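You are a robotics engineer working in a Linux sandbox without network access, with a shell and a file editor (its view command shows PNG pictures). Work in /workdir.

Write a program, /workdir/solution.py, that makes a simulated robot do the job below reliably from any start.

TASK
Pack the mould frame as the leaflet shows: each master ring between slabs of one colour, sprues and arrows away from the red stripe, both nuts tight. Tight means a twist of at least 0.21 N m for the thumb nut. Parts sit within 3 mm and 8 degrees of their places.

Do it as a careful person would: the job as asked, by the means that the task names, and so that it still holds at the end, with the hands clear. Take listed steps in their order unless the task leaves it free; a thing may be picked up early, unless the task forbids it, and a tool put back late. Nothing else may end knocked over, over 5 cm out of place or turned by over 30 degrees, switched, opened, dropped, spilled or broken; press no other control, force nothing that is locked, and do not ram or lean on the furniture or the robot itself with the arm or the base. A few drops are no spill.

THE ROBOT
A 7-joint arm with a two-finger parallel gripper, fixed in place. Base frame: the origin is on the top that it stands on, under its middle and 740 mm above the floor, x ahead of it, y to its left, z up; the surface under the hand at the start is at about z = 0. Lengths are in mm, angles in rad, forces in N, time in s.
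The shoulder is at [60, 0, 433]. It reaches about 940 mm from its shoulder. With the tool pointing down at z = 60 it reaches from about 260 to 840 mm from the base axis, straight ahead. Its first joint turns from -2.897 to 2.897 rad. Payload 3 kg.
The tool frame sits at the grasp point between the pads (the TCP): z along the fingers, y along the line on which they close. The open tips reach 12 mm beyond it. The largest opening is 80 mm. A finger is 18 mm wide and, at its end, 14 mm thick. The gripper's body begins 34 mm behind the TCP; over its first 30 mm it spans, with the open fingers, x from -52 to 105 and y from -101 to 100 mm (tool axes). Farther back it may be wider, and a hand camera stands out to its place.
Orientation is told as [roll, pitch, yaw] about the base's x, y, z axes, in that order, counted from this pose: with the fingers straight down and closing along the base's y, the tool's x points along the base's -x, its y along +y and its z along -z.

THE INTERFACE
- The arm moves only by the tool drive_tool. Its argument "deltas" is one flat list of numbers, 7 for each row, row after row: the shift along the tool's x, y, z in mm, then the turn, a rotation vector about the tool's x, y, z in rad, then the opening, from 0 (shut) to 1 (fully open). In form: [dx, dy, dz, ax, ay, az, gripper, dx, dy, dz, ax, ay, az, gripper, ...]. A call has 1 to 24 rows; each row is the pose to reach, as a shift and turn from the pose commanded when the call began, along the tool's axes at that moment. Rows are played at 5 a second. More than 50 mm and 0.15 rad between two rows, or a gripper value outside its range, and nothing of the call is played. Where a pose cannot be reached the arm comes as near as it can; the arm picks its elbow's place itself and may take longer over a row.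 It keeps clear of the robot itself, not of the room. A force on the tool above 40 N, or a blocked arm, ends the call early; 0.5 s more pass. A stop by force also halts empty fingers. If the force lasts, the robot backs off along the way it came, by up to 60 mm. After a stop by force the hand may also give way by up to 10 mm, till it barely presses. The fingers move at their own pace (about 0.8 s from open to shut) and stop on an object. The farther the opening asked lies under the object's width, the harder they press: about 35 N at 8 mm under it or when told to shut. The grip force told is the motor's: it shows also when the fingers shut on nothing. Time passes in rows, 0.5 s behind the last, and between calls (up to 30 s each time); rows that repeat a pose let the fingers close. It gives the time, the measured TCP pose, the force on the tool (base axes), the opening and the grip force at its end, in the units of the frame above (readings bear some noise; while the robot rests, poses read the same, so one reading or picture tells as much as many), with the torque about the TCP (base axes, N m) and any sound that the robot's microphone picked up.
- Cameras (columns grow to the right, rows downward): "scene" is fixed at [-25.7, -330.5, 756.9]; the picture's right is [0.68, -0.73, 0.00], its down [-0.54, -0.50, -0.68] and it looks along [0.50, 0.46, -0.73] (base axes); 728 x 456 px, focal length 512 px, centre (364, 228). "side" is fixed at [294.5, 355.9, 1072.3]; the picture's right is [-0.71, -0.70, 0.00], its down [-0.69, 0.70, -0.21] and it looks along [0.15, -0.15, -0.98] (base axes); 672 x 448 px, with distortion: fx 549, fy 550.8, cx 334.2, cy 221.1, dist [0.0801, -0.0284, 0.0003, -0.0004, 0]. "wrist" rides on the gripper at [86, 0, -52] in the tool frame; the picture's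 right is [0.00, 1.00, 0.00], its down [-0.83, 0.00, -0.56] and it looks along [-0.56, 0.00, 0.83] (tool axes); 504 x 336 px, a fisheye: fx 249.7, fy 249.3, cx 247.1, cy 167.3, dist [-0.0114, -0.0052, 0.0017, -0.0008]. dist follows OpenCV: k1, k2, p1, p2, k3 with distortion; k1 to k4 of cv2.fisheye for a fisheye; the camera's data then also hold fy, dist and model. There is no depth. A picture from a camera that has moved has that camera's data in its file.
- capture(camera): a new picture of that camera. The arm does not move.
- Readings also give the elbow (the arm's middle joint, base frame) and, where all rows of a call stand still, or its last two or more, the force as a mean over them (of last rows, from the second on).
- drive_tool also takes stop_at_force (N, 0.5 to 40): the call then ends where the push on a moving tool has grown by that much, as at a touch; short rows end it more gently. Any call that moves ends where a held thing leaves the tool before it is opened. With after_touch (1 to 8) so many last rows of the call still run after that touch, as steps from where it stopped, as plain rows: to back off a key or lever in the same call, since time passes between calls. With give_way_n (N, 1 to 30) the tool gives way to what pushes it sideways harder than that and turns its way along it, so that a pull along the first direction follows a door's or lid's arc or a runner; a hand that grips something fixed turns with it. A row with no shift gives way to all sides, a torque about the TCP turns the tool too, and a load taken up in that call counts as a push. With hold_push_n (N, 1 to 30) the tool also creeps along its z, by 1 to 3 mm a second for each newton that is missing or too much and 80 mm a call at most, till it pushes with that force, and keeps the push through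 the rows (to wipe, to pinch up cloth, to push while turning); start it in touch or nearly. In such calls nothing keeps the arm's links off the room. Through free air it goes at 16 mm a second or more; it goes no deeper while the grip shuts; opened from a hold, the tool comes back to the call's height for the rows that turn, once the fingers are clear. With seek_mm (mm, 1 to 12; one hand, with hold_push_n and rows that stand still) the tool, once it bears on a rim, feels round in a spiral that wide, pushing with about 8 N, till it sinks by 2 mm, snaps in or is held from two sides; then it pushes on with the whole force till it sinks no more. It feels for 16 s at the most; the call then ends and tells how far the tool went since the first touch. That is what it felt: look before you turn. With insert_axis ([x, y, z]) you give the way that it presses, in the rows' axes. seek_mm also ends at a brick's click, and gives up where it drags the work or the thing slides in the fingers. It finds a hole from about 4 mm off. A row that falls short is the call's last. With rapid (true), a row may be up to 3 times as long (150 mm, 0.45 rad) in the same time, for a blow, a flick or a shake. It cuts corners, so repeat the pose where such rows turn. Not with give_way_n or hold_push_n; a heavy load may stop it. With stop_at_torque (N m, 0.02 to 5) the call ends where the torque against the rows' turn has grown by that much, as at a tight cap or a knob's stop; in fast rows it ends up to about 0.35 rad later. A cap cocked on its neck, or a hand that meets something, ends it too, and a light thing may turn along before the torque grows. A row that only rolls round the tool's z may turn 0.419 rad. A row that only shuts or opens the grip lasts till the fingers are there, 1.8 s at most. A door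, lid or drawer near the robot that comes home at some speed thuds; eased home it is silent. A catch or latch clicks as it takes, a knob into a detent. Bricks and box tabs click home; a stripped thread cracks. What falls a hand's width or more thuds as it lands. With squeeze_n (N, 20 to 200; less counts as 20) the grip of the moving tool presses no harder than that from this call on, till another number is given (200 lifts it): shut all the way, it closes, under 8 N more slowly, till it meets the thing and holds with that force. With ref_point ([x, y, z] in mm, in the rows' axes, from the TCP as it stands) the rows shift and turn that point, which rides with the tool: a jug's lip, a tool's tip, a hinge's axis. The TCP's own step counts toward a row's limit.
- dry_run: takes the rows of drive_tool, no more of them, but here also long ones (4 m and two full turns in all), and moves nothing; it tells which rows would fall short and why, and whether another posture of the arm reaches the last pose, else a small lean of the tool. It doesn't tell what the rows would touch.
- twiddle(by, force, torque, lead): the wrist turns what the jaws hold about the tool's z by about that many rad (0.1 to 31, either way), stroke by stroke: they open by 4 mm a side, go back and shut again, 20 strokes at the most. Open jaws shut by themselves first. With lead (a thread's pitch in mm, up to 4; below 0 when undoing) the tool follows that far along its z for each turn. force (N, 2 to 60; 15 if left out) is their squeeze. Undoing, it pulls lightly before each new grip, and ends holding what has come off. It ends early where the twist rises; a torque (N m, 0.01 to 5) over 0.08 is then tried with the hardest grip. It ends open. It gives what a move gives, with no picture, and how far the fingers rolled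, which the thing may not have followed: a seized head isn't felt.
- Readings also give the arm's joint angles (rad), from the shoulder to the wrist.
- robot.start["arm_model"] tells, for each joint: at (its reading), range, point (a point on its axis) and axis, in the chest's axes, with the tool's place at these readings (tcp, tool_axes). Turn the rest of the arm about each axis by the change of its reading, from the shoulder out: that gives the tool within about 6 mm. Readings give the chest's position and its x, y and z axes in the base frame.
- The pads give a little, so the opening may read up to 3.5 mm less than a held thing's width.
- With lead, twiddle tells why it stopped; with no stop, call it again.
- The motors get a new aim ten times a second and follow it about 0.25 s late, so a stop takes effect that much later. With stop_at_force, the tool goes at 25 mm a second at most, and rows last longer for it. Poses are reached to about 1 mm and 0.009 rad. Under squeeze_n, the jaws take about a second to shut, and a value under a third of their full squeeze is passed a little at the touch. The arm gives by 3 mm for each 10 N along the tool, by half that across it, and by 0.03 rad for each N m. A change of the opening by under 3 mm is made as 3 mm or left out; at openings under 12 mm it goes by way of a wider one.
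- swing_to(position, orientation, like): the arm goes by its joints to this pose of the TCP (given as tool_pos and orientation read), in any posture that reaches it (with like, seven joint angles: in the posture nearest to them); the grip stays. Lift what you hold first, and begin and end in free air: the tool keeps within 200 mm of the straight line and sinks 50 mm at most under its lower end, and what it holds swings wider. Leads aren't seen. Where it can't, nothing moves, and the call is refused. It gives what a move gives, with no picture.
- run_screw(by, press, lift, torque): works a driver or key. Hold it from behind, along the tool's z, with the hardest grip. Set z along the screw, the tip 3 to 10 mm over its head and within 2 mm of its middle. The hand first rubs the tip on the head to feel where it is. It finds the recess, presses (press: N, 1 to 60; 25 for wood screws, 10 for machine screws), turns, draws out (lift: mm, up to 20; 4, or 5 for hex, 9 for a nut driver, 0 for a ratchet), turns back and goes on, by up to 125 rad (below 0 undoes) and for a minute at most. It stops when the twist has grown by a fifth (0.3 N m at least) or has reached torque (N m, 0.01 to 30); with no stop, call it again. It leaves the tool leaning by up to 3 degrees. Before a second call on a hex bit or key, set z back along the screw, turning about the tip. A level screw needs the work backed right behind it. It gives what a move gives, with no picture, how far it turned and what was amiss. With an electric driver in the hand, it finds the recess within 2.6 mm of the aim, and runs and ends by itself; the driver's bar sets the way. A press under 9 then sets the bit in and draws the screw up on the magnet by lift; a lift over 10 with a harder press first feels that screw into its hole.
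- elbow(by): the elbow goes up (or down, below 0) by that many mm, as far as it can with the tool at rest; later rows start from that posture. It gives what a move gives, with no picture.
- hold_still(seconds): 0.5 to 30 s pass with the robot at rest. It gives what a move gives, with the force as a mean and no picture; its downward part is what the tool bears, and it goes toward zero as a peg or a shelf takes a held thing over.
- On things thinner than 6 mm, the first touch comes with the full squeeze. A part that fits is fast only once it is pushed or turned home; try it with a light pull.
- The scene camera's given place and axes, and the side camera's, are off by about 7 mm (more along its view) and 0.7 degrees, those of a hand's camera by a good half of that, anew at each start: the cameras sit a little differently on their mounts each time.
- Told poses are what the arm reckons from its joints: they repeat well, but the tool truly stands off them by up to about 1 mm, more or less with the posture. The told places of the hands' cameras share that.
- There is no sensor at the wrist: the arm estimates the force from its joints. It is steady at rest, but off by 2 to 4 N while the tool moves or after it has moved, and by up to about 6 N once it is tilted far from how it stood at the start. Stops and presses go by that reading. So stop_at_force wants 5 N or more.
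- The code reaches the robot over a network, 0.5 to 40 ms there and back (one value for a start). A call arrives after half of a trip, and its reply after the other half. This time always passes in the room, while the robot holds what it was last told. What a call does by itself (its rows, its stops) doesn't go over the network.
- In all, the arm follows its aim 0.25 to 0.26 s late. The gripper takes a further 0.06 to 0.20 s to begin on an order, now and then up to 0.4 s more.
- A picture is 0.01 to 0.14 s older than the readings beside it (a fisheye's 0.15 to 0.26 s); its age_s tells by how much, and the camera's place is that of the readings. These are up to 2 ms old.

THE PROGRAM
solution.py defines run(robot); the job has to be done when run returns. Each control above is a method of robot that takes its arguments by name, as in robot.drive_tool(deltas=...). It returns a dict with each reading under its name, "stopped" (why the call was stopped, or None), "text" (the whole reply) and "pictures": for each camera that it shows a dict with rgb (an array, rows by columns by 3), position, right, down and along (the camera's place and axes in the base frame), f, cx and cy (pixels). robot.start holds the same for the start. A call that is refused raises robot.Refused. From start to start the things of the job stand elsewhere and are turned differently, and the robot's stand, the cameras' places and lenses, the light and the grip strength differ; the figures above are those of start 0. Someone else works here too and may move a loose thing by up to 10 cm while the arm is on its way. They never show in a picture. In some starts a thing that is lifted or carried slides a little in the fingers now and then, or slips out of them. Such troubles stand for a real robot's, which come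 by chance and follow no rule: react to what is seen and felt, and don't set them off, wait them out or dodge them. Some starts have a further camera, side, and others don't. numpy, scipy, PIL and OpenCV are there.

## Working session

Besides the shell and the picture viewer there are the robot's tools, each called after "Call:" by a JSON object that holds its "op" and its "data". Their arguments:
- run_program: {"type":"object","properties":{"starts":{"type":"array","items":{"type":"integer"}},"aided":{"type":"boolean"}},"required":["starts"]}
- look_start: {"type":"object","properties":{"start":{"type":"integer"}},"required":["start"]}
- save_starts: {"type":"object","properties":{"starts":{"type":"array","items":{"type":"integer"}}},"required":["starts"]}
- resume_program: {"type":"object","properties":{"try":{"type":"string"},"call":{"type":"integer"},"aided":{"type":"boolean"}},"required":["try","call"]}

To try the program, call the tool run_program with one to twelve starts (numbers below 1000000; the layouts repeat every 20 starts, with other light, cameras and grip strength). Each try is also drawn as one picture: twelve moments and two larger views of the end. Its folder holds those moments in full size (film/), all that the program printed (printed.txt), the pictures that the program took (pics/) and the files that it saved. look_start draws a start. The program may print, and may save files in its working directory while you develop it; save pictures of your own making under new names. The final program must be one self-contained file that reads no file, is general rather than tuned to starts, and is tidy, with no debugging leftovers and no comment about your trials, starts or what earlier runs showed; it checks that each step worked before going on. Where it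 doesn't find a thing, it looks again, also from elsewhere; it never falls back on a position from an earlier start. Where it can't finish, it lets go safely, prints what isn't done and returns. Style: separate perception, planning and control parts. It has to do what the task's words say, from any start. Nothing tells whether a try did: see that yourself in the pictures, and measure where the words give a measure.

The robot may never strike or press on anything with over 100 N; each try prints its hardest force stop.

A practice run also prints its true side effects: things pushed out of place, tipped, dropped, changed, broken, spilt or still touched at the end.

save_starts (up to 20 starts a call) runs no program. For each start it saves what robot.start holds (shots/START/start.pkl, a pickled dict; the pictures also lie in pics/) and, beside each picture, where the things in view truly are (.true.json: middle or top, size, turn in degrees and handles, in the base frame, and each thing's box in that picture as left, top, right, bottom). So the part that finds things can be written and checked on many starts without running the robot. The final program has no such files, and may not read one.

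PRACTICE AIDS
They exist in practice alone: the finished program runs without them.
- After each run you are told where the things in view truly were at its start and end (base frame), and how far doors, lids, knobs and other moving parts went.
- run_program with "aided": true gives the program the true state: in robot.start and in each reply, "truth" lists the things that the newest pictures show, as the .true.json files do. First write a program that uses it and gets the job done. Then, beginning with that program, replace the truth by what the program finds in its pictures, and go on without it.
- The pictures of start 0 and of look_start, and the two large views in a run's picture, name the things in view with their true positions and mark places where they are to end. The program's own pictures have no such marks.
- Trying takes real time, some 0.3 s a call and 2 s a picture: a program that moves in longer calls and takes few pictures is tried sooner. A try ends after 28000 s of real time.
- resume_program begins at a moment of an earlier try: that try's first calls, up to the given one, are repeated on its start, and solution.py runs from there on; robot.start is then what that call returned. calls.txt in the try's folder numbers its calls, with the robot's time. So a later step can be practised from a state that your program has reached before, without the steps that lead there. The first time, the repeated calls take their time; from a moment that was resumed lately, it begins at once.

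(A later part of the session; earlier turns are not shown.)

```bash
cd /workdir && wc -l src/* && cat src/40_control.py
```

```text
   105 src/00_head.py
   253 src/10_models.py
   579 src/20_perception.py
   433 src/30_planning.py
   164 src/40_control.py
   473 src/50_job.py
  2007 total
# ======================================================================================
# Control
# ======================================================================================

TIGHT = 0.21                                  # N m
WRIST_GIVE = 0.03                             # rad for each N m


class Failure(Exception):
    """A step did not work."""


class Impasse(Exception):
    """The job cannot go on."""


class Arm:
    """Moves the tool by absolute poses, and keeps track of the pose that is commanded."""

    def __init__(self, robot, planner):
        self.robot, self.planner, self.mount = robot, planner, Mount()
        self.read(robot.start)
        self.aim, self.opening = self.pose, self.width

    def read(self, reply):
        axes = Rotation.from_euler("xyz", reply["orientation"]).as_matrix() @ DOWN[:3, :3]
        self.pose, self.width = rigid(axes, reply["tool_pos"]), reply["grip_width"]
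        self.force, self.torque = np.array(reply["wrist_force"]), np.array(reply["ft_torque"])
        self.angles = np.array(reply["joint angles"])

    def view_of(self, picture):
        view = View(picture, self.mount, self.width)
        self.mount.note(self.pose, view.told)
        return view

    def look(self):
        return self.view_of(self.robot.capture(camera="wrist")["pictures"]["wrist"])

    def play(self, poses, **options):
        """Drives through the poses, one for each row."""
        first = 0
        while first < len(poses):
            batch = poses[first:first + 24]
            steps = [step_of(inverse(self.aim) @ p) for p in batch]
            count = max(1, len(list(itertools.takewhile(lambda step: np.linalg.norm(step[3:]) < 2.7, steps))))
            rows = [np.r_[step, np.clip(self.opening / 80, 0, 1)] for step in steps[:count]]
            try:
                reply = self.robot.drive_tool(deltas=np.ravel(rows).tolist(), **options)
            except self.robot.Refused as refusal:
                raise Failure(f"a move was refused: {refusal}") from refusal
            self.read(reply)
            if reply["stopped"] or "out of reach" in reply["text"]:
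                self.aim = self.pose
                raise Failure(reply["stopped"] or "a pose is out of reach")
            self.aim, first = batch[count - 1], first + count
            if self.opening == 0 and self.width < 2:
                raise Failure("the fingers are empty")

    def move(self, *waypoints, stride=40.0, settle=0, **options):
        """Goes through the waypoints by at most `stride` a row, then rests for `settle` rows."""
        poses, at = [], self.aim
        for goal in waypoints:
            swing = 8 * np.linalg.norm(step_of(inverse(at) @ self.planner.between(at, goal, 1 / 8))[3:])
            count = int(np.ceil(max(np.linalg.norm(goal[:3, 3] - at[:3, 3]) / stride, swing / 0.135) - 1e-6))
            poses += [self.planner.between(at, goal, (k + 1) / count) for k in range(count)]
            at = goal
        self.play(poses + [at] * settle, **options)

    def swing(self, goal, posture):
        """Goes by the joints to a pose. Tells whether the arm found a way."""
        orientation = Rotation.from_matrix(goal[:3, :3] @ DOWN[:3, :3].T).as_euler("xyz")
        try:
            reply = self.robot.swing_to(position=goal[:3, 3].tolist(), orientation=orientation.tolist(),
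                                        like=posture.tolist())
        except self.robot.Refused:
            log('swing refused', goal, posture, _tb.format_exc()[-300:])  # DBG
            return False
        self.read(reply)
        self.aim = self.pose if reply["stopped"] else goal
        if reply["stopped"]:
            raise Failure(reply["stopped"])
        return True

    def grip(self, opening):
        self.opening = opening
        self.play([self.aim] * 3)

    def come_down_to(self, goal, size):
        """Comes to rest at the goal from just above it, again if a load of this size is not true to it."""
        for allowed in (0.3, 0.35, 0.4, 0.5, np.inf):
            self.move(raised(goal, 4), goal, settle=2)
            error = step_of(inverse(goal) @ self.pose)
            if np.hypot(*error[:2]) + 0.5 * size * abs(error[5]) < allowed:
                break
            if size * abs(error[5]) > 0.25:
                self.play([raised(goal, 4) @ turn(z=0.03 + allowed / 50)])

    def lag(self):
        """How far something holds the tool up over its commanded height."""
        return self.pose[2, 3] - self.aim[2, 3]

    def sink(self, goal):
        """Lowers the load to the goal, feeling round under a light push wherever it catches.

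        Gives the height that is left.
        """
        for height in np.arange(0, self.aim[2, 3] - goal[2, 3] - 0.5, 2.0)[::-1]:
            level = raised(goal, height)
            self.play([level] * 2)
            for radius in (1.0, 1.6, 2.4):
                if self.lag() > 1:
                    log('caught', height, self.lag(), inverse(level) @ self.pose, self.force, self.torque)  # DBG
                    circle = [pose(radius * np.cos(a), radius * np.sin(a)) @ level for a in np.arange(10) * np.pi / 4]
                    self.play(circle + [level] * 3)
            if self.lag() > 2:
                break
        return self.pose[2, 3] - goal[2, 3]

    def roll(self, angle):
        count = int(np.ceil(abs(angle) / 0.38))
        self.play([self.aim @ turn(z=angle * (k + 1) / count) for k in range(count)])

    def grip_nut(self):
        self.grip(0.0)
        if abs(self.width - NUT_WIDTH) > 3:
            raise Failure("the fingers do not hold the nut")

    def spin_down(self, stroke, heights):
        """Runs a held nut down in long strokes, going to the next height after each. Ends open, half rolled back."""
        for height in heights:
            if self.opening:
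                self.roll(-stroke / 2)
                self.grip_nut()
            self.roll(stroke)
            log('stroke', self.lag(), self.force, self.torque, self.width)  # DBG
            self.opening = NUT_WIDTH + 9
            self.play([self.aim])
            self.play([at_height(self.aim, height)])
            self.roll(-stroke / 2)

    def twist(self):
        """Turns a nut on slowly by one stroke, or till it is tight, and tells whether it is.

        A tight nut bears more than the torque asked, and stands while the fingers ride over its knurls.
        """
        def feel():
            self.play([self.aim @ turn(z=step)] * 2)
            return (self.torque[2] + step_of(inverse(self.pose) @ self.aim)[5] / WRIST_GIVE) / 2

        back, step, torques, widths, tight = 2.5, 0.08, [], [], False
        self.roll(-back)
        free = [feel() for _ in range(8)]
        self.grip_nut()
        while len(torques) < 52 and not tight:
            torques.append(feel() - np.mean(free))
            widths.append(self.width)
            rises = np.diff(widths[-20:])
            tight = sum(torque > TIGHT for torque in torques[-20:]) >= 3 and rises[rises > 0.15].sum() > 0.85
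        log('torque', tight, np.mean(free), np.array(torques))  # DBG
        self.grip(NUT_WIDTH + 9)
        self.roll(back - step * len(free + torques))
        return tight
```

```bash
cd /workdir && cat src/50_job.py
```

```text
# ======================================================================================
# The job
# ======================================================================================

STOCK = {PLATE: 1, FRAME: 2, HOLDER: 1, NUT: 2, RING: 3, PIN: 2, **dict.fromkeys(SLABS, 2)}   # slabs count by colour
AROUND = [pose(x, y) for x, y in ((-240, 70), (-240, -130), (0, -140), (240, -90), (240, 110), (0, 130))]
STEADY = (0.6, 0.6, 0.6, 0.003, 0.003, 0.004)  # how far the mould may seem off its known pose


class Job:
    def __init__(self, robot):
        self.robot = robot
        self.reach = Reach(robot.start)
        self.planner = Planner(self.reach)
        self.arm = Arm(robot, self.planner)
        self.stack = Stack(Thing(BASE, np.eye(4)))
        self.mould = None                     # the stack at its pose
        self.loose = []                       # the things round it
        self.leaflet = np.zeros((0, 3))
        self.chance = np.random.default_rng(0)
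        self.load = None                      # the part in the hand, with its pose in the tool frame
        self.last = None                      # where that part lay, or where it left the hand
        self.strays_first = True              # whether parts that lie askew or on others are taken first

    # ---------------------------------------------------------------------------- moving

    def known(self, but=None):
        packed = [Thing(thing.model, self.mould.pose @ thing.pose) for thing in self.stack.things if self.mould]
        return packed + [thing for thing in self.loose if thing is not but]

    def obstacles(self, but=None):
        return np.vstack([STAND, self.leaflet] + [thing.points for thing in self.known(but)])

    def travel(self, goal):
        way = self.planner.route(self.arm.aim, goal, self.load, self.obstacles())
        self.arm.move(*way, stride=20 if self.load else 40, settle=3)

    def fly(self, goal):
        """Takes the empty hand to a pose, by the joints where it can, so that the elbow stays upright."""
        arm = self.arm
        plan = self.planner.swing(arm.aim, arm.angles, goal, self.obstacles())
        if plan:
            start, end, posture = plan
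            arm.move(start)
            if not arm.swing(end, posture):
                for stage in np.linspace(arm.angles, posture, 5)[1:]:
                    arm.swing(self.reach.tool_at(stage), stage)
        arm.opening = 80.0
        self.travel(goal)

    def rise(self, bearing):
        """Takes the empty hand high over the bench."""
        self.fly(pose(*self.reach.shoulder[:2], 330, bearing) @ pose(450) @ DOWN)

    def look_at(self, target, height, yaw=None, avoid=()):
        yaw = yaw_of(self.arm.aim) if yaw is None else yaw
        tool = self.planner.viewpoint(target, height, self.obstacles(), yaw, avoid)
        if tool is None:
            raise Failure("there is no pose from which to see that place")
        self.fly(tool)
        return self.arm.look()

    # --------------------------------------------------------------------------- finding

    def overviews(self):
        """Views of the whole bench: those of the start, then new ones from high above."""
        pictures = self.robot.start["pictures"]
        yield self.arm.view_of(pictures["wrist"])
        yield from (View(picture) for name, picture in pictures.items() if name != "wrist")
        for bearing in (0, 0.8, -0.8, 1.6, -1.6):
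            self.rise(bearing)
            yield self.arm.look()
            yield View(self.robot.capture(camera="scene")["pictures"]["scene"])

    def find_mould(self):
        """Finds the base plate. Gives a view of it from above."""
        for overview in self.overviews():
            for rough in detect(overview, BASE, self.reach.shoulder, 750):
                self.arm.move(at_height(self.arm.aim, max(self.arm.aim[2, 3], 300)))
                view = self.look_at(carry(rough.pose, (0, 70, 0)), 290, yaw_of(rough.pose) + np.pi / 2)
                for base in detect(view, BASE, rough.pose[:, 3], 100):
                    self.mould = Thing(self.stack, base.pose)
                    return view
        raise Failure("the base plate is nowhere to be seen")

    def calibrate(self):
        """Finds the hand camera's true mount and the base plate's exact pose from views all round."""
        views = []
        for yaw, height, y in ((0, 200, 0), (0, 90, 0), (-1, 110, 0), (1.2, 110, 0), (2.1, 100, -10), (np.pi, 90, -25)):
            tool = self.mould.pose @ pose(0, y, height, np.pi / 2 + yaw) @ DOWN
            if self.reach.slack(tool) > 5 and clearance(tool, 80, self.obstacles()) > 15:
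                self.fly(tool)
                views.append(self.arm.look())
        base = Thing(BASE, self.mould.pose)
        misfit = calibrate(self.arm.mount, views, [base])
        log('calib', len(views), misfit, self.arm.mount.correction, base.pose, pic=(views[1], [base]))  # DBG
        if misfit > 0.6:
            raise Failure("the views of the base plate do not agree")
        self.mould.pose = base.pose

    def missing(self, model):
        return max(0, STOCK[model] - len(alike(self.known(), model)))

    def take_stock(self, view, models=(PLATE, FRAME, HOLDER, *BEDS, NUT, RING)):
        """Notes the parts that a view shows lying on the bench and that are not known yet."""
        eye = view.camera[:3, 3]
        middle = eye[:2] - 0.45 * eye[2] * view.tool[:2, 0]
        for model in filter(self.missing, models):
            for thing in detect(view, model, middle, 1.1 * eye[2], self.missing(model), self.known()):
                if self.missing(model) and all(other.gap(thing.points).min() > -4 for other in self.known()):
                    self.loose.append(thing)
                    self.planner.note_bench(thing.pose[:, 3])
                    if model is HOLDER:
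                        self.loose += [Thing(PIN, thing.pose @ pose(x, 0, 4)) for x in (-30, 30)]
                    log('stock', thing.model.name, thing.pose, thing.support, colour_match(view, thing))  # DBG
        log('survey', pic=(view, self.loose or [self.mould]))  # DBG

    def survey(self, height, turned):
        """Looks over the bench round the mould, from one side, till no part is missing."""
        for spot in AROUND:
            if any(self.missing(model) for model in STOCK):
                yaw = yaw_of(self.mould.pose) + np.pi / 2 + turned
                self.take_stock(self.look_at((self.mould.pose @ spot)[:3, 3], height, yaw))

    def follow(self, view, point, but=None):
        """Updates the poses of the loose things round a point, also of those that someone has moved."""
        for thing in self.loose:
            if thing is not but and thing.gap(point) < 170 and view.shows(thing.points).mean() > 0.5:
                others = self.known(thing)
                found = [locate(view, thing, others=others)]
                if found[0].support < 0.5 and thing.lies_flat:
                    found = detect(view, thing.model, thing.pose[:, 3], 110, 1, others)
                    log('follow', thing.model.name, [(t.model.name, _fmt(inverse(thing.pose) @ t.pose), _fmt(t.support)) for t in found])  # DBG
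                if found and found[0].model is thing.model and found[0].support > 0.7:
                    thing.pose = found[0].pose

    def search(self, model, last, hunches=()):
        """Looks from three sides round a pose, if a part of this kind has got away."""
        if self.missing(model):
            views = []
            for _ in range(3):
                views.append(self.look_at(last[:3, 3] * [1, 1, 0], 140, avoid=[view.tool for view in views]))
                self.follow(views[-1], last[:3, 3])
            self.loose += find_stray(views, model, last, hunches, self.known(), self.leaflet, self.chance)
            for view in views:
                self.take_stock(view)

    def confirm(self, view, part, within):
        """Updates a part's pose from a near view. Tells whether it is still there, and forgets it if not."""
        others = self.known(part)
        if within > 5 and part.lies_flat:
            found = detect(view, part.model, part.pose[:, 3], within, 1, others)
            log('confirm', part.model.name, [(t.model.name, _fmt(inverse(part.pose) @ t.pose), _fmt(t.support), _fmt(colour_match(view, t))) for t in found], pic=(view, found or [part]))  # DBG
        else:
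            seen = locate(view, part, min(within, 4), 0.04, others)
            log('confirm', part.model.name, inverse(part.pose) @ seen.pose, seen.support, colour_match(view, seen), pic=(view, [seen]))  # DBG
            found = [seen] * bool(sureness(view, seen) > 0.45)
        if found and found[0].model is part.model:
            part.pose = found[0].pose
            return True
        self.loose = [thing for thing in self.loose if thing is not part] + found[:1]
        return False

    def at_hand(self, model):
        """The loose parts of a kind. Looks again if one is missing, or may have been taken for its twin.

        Once the beds are packed, a slab that shows a cavity is a cover turned over.
        """
        self.search(model, self.last)
        if not any(thing.model is model for thing in self.loose):
            for twin in alike(self.loose, model):
                if self.confirm(self.look_at(twin.middle, 90), twin, 40) and model in COVERS:
                    twin.model, twin.pose = model, twin.turned_over().pose
                self.search(model, twin.pose)
        for spot in AROUND:
            self.search(model, self.mould.pose @ spot)
        return [thing for thing in self.loose if thing.model is model]

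    def find(self, model, seat):
        """A loose part of this kind, just seen from near, as are its neighbours."""
        for attempt in range(4):
            parts = self.at_hand(model)
            if not parts and attempt > 1:
                raise Impasse(f"no {model.name} is to be found")
            if not parts:
                continue
            strays = [part for part in parts if self.strays_first and not (part.is_level and part.pose[2, 3] < 5)]
            plans = [(self.planner.grasp_to_fit(part, seat, self.obstacles(part)), part) for part in strays or parts]
            (_, grasp, _), part = min(plans, key=lambda plan: plan[0][0])
            view = self.look_at(part.middle, 90, yaw_of(part.pose @ grasp.tool) if grasp else None)
            if self.confirm(view, part, 40):
                self.follow(view, part.middle, but=part)
                return part
            self.last = part.pose
        raise Failure(f"the {model.name} is not where it was seen")

    # -------------------------------------------------------------------------- handling

    def take(self, part, grasp):
        """Picks a part up. A grasp that fails stays barred."""
        def over(height):
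            tool = part.pose @ grasp.tool
            return pose(*height * unit([0, 0, 1] - tool[2, 1] * tool[:3, 1])) @ tool

        arm = self.arm
        arm.opening, self.last = grasp.opening, part.pose
        self.planner.barred.append(over(0))
        self.travel(at_height(over(25), max(over(25)[2, 3], 72)))
        arm.move(over(25), stride=5, settle=3, stop_at_force=12)
        if not self.confirm(arm.look(), part, 2.5):
            raise Failure(f"the {part.model.name} is gone from its place")
        self.loose.remove(part)
        arm.move(over(20), over(0), stride=5, settle=2, stop_at_force=10)
        arm.grip(0.0)
        if not grasp.width - 5 < arm.width < (grasp.width + grasp.opening) / 2:
            raise Failure(f"the fingers missed the {part.model.name}")
        self.planner.barred = []
        view = arm.look()
        model = part.model
        if model in SLABS and arm.width > 30:
            model = squashed(model, abs(grasp.tool[0, 1]) > 0.7, arm.width)
        seen = refine([view], Thing(model, part.pose), (0.6, 1, 0.2, 0.003, 0.003, 0.02), self.known(), view.tool)
        log('shut', arm.width, inverse(view.tool) @ seen.pose @ grasp.tool, seen.support, pic=(view, [seen]))  # DBG
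        self.load = Thing(model, inverse(view.tool) @ seen.pose)
        arm.move(raised(arm.aim, 20), stride=10)

    def nudge(self, part):
        """Shifts a part that can't be gripped into the open with the finger tips, if they get at it. Tells whether."""
        arm, obstacles = self.arm, self.obstacles(part)
        ends = self.planner.push(part, obstacles) or self.planner.drag(part, obstacles)
        log('drag', part.pose, *(ends or ()))  # DBG
        self.planner.barred, self.last = [], part.pose
        self.loose.remove(part)
        if ends:
            self.travel(at_height(ends[0], max(ends[0][2, 3] + 20, 72)))
            arm.grip(1.0)
            arm.move(raised(ends[0], 6), stride=5, stop_at_force=10)
            arm.move(ends[0], stride=2)
            arm.move(ends[1], stride=4, stop_at_force=15)
            self.last = ends[1] @ inverse(ends[0]) @ part.pose
            arm.move(raised(arm.aim, 30), stride=15)
        return bool(ends)

    def check_load(self):
        """Takes a picture and updates from it how the load sits in the fingers. Gives the view and the part."""
        view = self.arm.look()
        part = find_in_hand(view, Thing(self.load.model, view.tool @ self.load.pose), [self.mould])
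        self.load.pose = inverse(view.tool) @ part.pose
        return view, part

    def unload(self):
        if self.load:
            self.load, self.last = None, self.arm.pose @ self.load.pose

    def let_go(self):
        self.unload()
        if self.arm.opening == 0:
            self.arm.grip(min(80.0, self.arm.width + 8))

    def put_down(self, place):
        """Sets the load down beside the mould."""
        arm = self.arm
        self.travel(raised(place, 22) @ inverse(self.load.pose))
        self.check_load()
        tool = place @ inverse(self.load.pose)
        arm.move(raised(tool, 12), stride=5)
        arm.sink(raised(tool, 0.3))
        self.let_go()
        arm.move(raised(arm.aim, 30), stride=15)

    def line_up(self, step, place):
        """Brings the load over its place on the base plate. Gives the tool's pose with the load at that place."""
        arm, load = self.arm, self.load
        self.travel(raised(self.mould.pose @ place, step.hover + 9) @ inverse(load.pose))
        for _ in range(3):
            view, part = self.check_load()
            if part.support < 0.3:
                raise Failure(f"the {step.model.name} sits askew in the fingers")
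            mould = refine([view], self.mould, STEADY, [part], pivot=self.mould.pose @ place)
            seat = pose(*(mould.pose @ place - self.mould.pose @ place)[:3, 3]) @ self.mould.pose @ place
            goal = (mould.pose @ place if load.model.radius > 60 else seat) @ inverse(load.pose)
            log('align', inverse(raised(goal, step.hover + 9)) @ view.tool, 'mould', inverse(self.mould.pose @ place) @ mould.pose @ place, mould.support, pic=(view, [part, mould]))  # DBG
            arm.come_down_to(raised(goal, step.hover), load.model.radius * bool(load.model.period))
            if apart(goal, view.tool) < 1.5:
                break
        return goal

    def insert(self, step, place):
        """Lowers the load into its place, as far as the fingers can follow."""
        arm = self.arm
        for _ in range(3):
            tool = self.line_up(step, place)
            tips = lowest(tool, finger_boxes(arm.width)) - (tool @ self.load.pose)[2, 3]
            left = arm.sink(raised(tool, max(step.rest + 0.2, step.rim + 0.8 - tips)))
            log('sunk', left, arm.force)  # DBG
            if left < 1.8:
                return
            arm.move(raised(tool, step.hover), stride=6)
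        raise Failure(f"the {step.model.name} does not go in")

    def press_home(self, step):
        """Presses a slab down with the finger tips till it is flush with its frame."""
        arm = self.arm
        flush = pose(*carry(self.mould.pose @ step.seat, (0, 0, LAYER + TIP)), yaw_of(arm.aim)) @ DOWN
        self.travel(raised(flush, 20))
        arm.grip(14.0)
        arm.move(raised(flush, 10), stride=5)
        for height in np.arange(7.5, -3, -2.5):
            arm.play([raised(flush, height)] * 2)
            if arm.lag() > 4:
                break
        proud = arm.pose[2, 3] - flush[2, 3]
        log('pressed', proud, arm.force)  # DBG
        if proud > 1.8:
            raise Failure(f"the {step.model.name} stands proud")

    def sits(self, step):
        """Whether the camera shows the part in its seat."""
        seat = self.mould.pose @ step.seat
        view = self.look_at(seat[:3, 3], 100)
        mould = refine([view], self.mould, STEADY, [Thing(step.model, seat)], seat)
        seat = mould.pose @ step.seat
        part = refine([view], Thing(step.model, seat), (1, 1, 0.3, 0.005, 0.005, 0.05), [mould])
        log('placed', inverse(seat) @ part.pose, part.support, colour_match(view, part), pic=(view, [part, mould]))  # DBG
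        return sureness(view, part) > 0.6 and is_seated(part, seat, 2)

    def nut_hold(self, step):
        """The tool's pose on the seated nut, with the last joint in the middle of its range."""
        stud = (self.mould.pose @ step.seat)[:3, 3]
        return hold_at(*stud[:2], stud[2] + NUT_GRIP, self.reach.bearing(stud) + self.reach.roll_middle)

    def screw_on(self, step):
        """Puts the held nut on its stud and runs it down till it is tight."""
        arm, hold, stroke = self.arm, self.nut_hold(step), np.radians(300)
        spun = yaw_of(hold) + stroke / 2 - yaw_of(self.mould.pose @ step.seat @ inverse(self.load.pose))
        self.insert(step, step.seat @ pose(yaw=spun))
        arm.play([pose(*arm.aim[:2, 3], arm.aim[2, 3] - 1.9, yaw_of(arm.aim)) @ DOWN] * 2)
        log('preload', arm.lag(), arm.force)  # DBG
        self.unload()
        turns = np.arange(stroke, step.rest / PITCH * 2 * np.pi, stroke) / (2 * np.pi)
        arm.spin_down(stroke, hold[2, 3] + step.rest - PITCH * turns)
        self.tighten()

    def tighten(self):
        if not any(self.arm.twist() for _ in range(12)):
            raise Impasse("the nut does not get tight")

    def plan_fetch(self, part, seat):
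        bare_base = Thing(BASE, self.mould.pose) if part.model is PIN else None
        for turning, place in itertools.product((True, False), ways_to_turn(part)):
            part.pose = place
            plan = self.planner.grasp_to_fetch(part, seat, self.obstacles(part), bare_base, turning)
            if plan:
                return plan
        return None

    def ready(self, model, seat):
        """A loose part, the grasp to fit it and its pose in the seat. A part that lies badly is laid better first."""
        for _ in range(6):
            part = self.find(model, seat)
            _, grasp, place = self.planner.grasp_to_fit(part, seat, self.obstacles(part))
            if grasp:
                log('grasp', _, grasp.tool)  # DBG
                return part, grasp, place
            plan = self.plan_fetch(part, seat) if len(self.planner.barred) < 2 else None
            if plan is None:
                self.strays_first = self.nudge(part)
                self.search(model, self.last)
                break
            grasp, place = plan
            log('fetch', grasp.tool, part.pose, place, 'tools', part.pose @ grasp.tool, place @ grasp.tool)  # DBG
            self.take(part, grasp)
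            self.put_down(place)
            self.loose += [Thing(part.model, place)] * bool(part.is_level)
            self.search(model, place)
        raise Failure(f"the hand cannot get at the {model.name}")

    def bring(self, step):
        """Finds the step's part and puts it in its seat."""
        part, grasp, place = self.ready(step.model, self.mould.pose @ step.seat)
        self.take(part, grasp)
        if step.model is NUT:
            self.screw_on(step)
        else:
            self.insert(step, inverse(self.mould.pose) @ place)
            self.let_go()
        if step.model in SLABS:
            self.press_home(step)
        self.arm.move(raised(self.arm.aim, 25), stride=13)
        if not self.sits(step):
            raise Failure(f"the {step.model.name} does not sit in its place")

    def free_hand(self):
        """Puts back what the hand still holds, and lifts it clear."""
        arm = self.arm
        log('recover', arm.width, arm.pose, pic=(arm.look(), [Thing(self.load.model, arm.pose @ self.load.pose)] if self.load else [self.mould]))  # DBG
        if self.load and arm.width > 2:
            arm.move(raised(arm.aim, 10), stride=5)
            self.put_down(self.last)
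        else:
            self.let_go()
            arm.move(raised(arm.aim, 30), stride=15)

    def recover(self, step):
        """Finds out where the part has got to after a failure. If it is in its seat, finishes the step and tells so."""
        arm, seat = self.arm, self.mould.pose @ step.seat
        self.free_hand()
        self.search(step.model, self.last, [seat, raised(seat, step.rest)])
        proud = 9 if step.model in SLABS else step.rest + 2
        seated = [part for part in self.loose if part.model is step.model and is_seated(part, seat, proud)]
        if not seated:
            return False
        self.loose.remove(seated[0])
        if step.model is NUT:
            arm.opening = NUT_WIDTH + 9
            self.travel(raised(self.nut_hold(step), 30))
            arm.move(self.nut_hold(step), stride=5, stop_at_force=10)
            self.tighten()
        if step.model in SLABS:
            self.press_home(step)
        arm.move(raised(arm.aim, 25), stride=13)
        return True

    def fit(self, step):
        self.last, self.planner.barred, self.strays_first = self.mould.pose, [], True
        for attempt in range(12):
            try:
                if not (attempt and self.recover(step)):
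                    self.bring(step)
                self.stack.things.append(Thing(step.model, step.seat))
                return
            except Failure as failure:
                log('FAIL', failure)  # DBG
                print(f"{step.model.name}: {failure}")
        raise Impasse(f"the {step.model.name} could not be fitted")

    def explore(self):
        view = self.find_mould()
        self.leaflet = find_leaflet(view, self.mould.pose)
        self.calibrate()
        self.leaflet = find_leaflet(view, self.mould.pose)
        self.take_stock(view, [PLATE, FRAME])
        for height, turned in ((180, 0), (130, np.pi), (150, np.pi / 2)):
            self.survey(height, turned)

    def prepare(self):
        """Finds the mould and the parts, starting anew from elsewhere if that fails."""
        for bearing in (0, 0.8, -0.8):
            try:
                self.explore()
                return
            except Failure as failure:
                log('FAIL', failure)  # DBG
                print(f"looking round: {failure}")
                self.rise(bearing)
        raise Impasse("the mould and its parts could not be made out")


def run(robot):
    job, steps = Job(robot), packing_steps()
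    try:
        job.prepare()
        while steps:
            job.fit(steps[0])
            steps.pop(0)
        print("The mould frame is packed and both nuts are tight.")
    except (Failure, Impasse) as failure:
        print(f"Stopped: {failure}. Not done: {', '.join(step.model.name for step in steps)}.")
    try:
        job.free_hand()
        job.arm.move(at_height(job.arm.aim, max(job.arm.aim[2, 3], 180)))
    except Failure as failure:
        print(f"The hand could not be drawn back: {failure}.")
```

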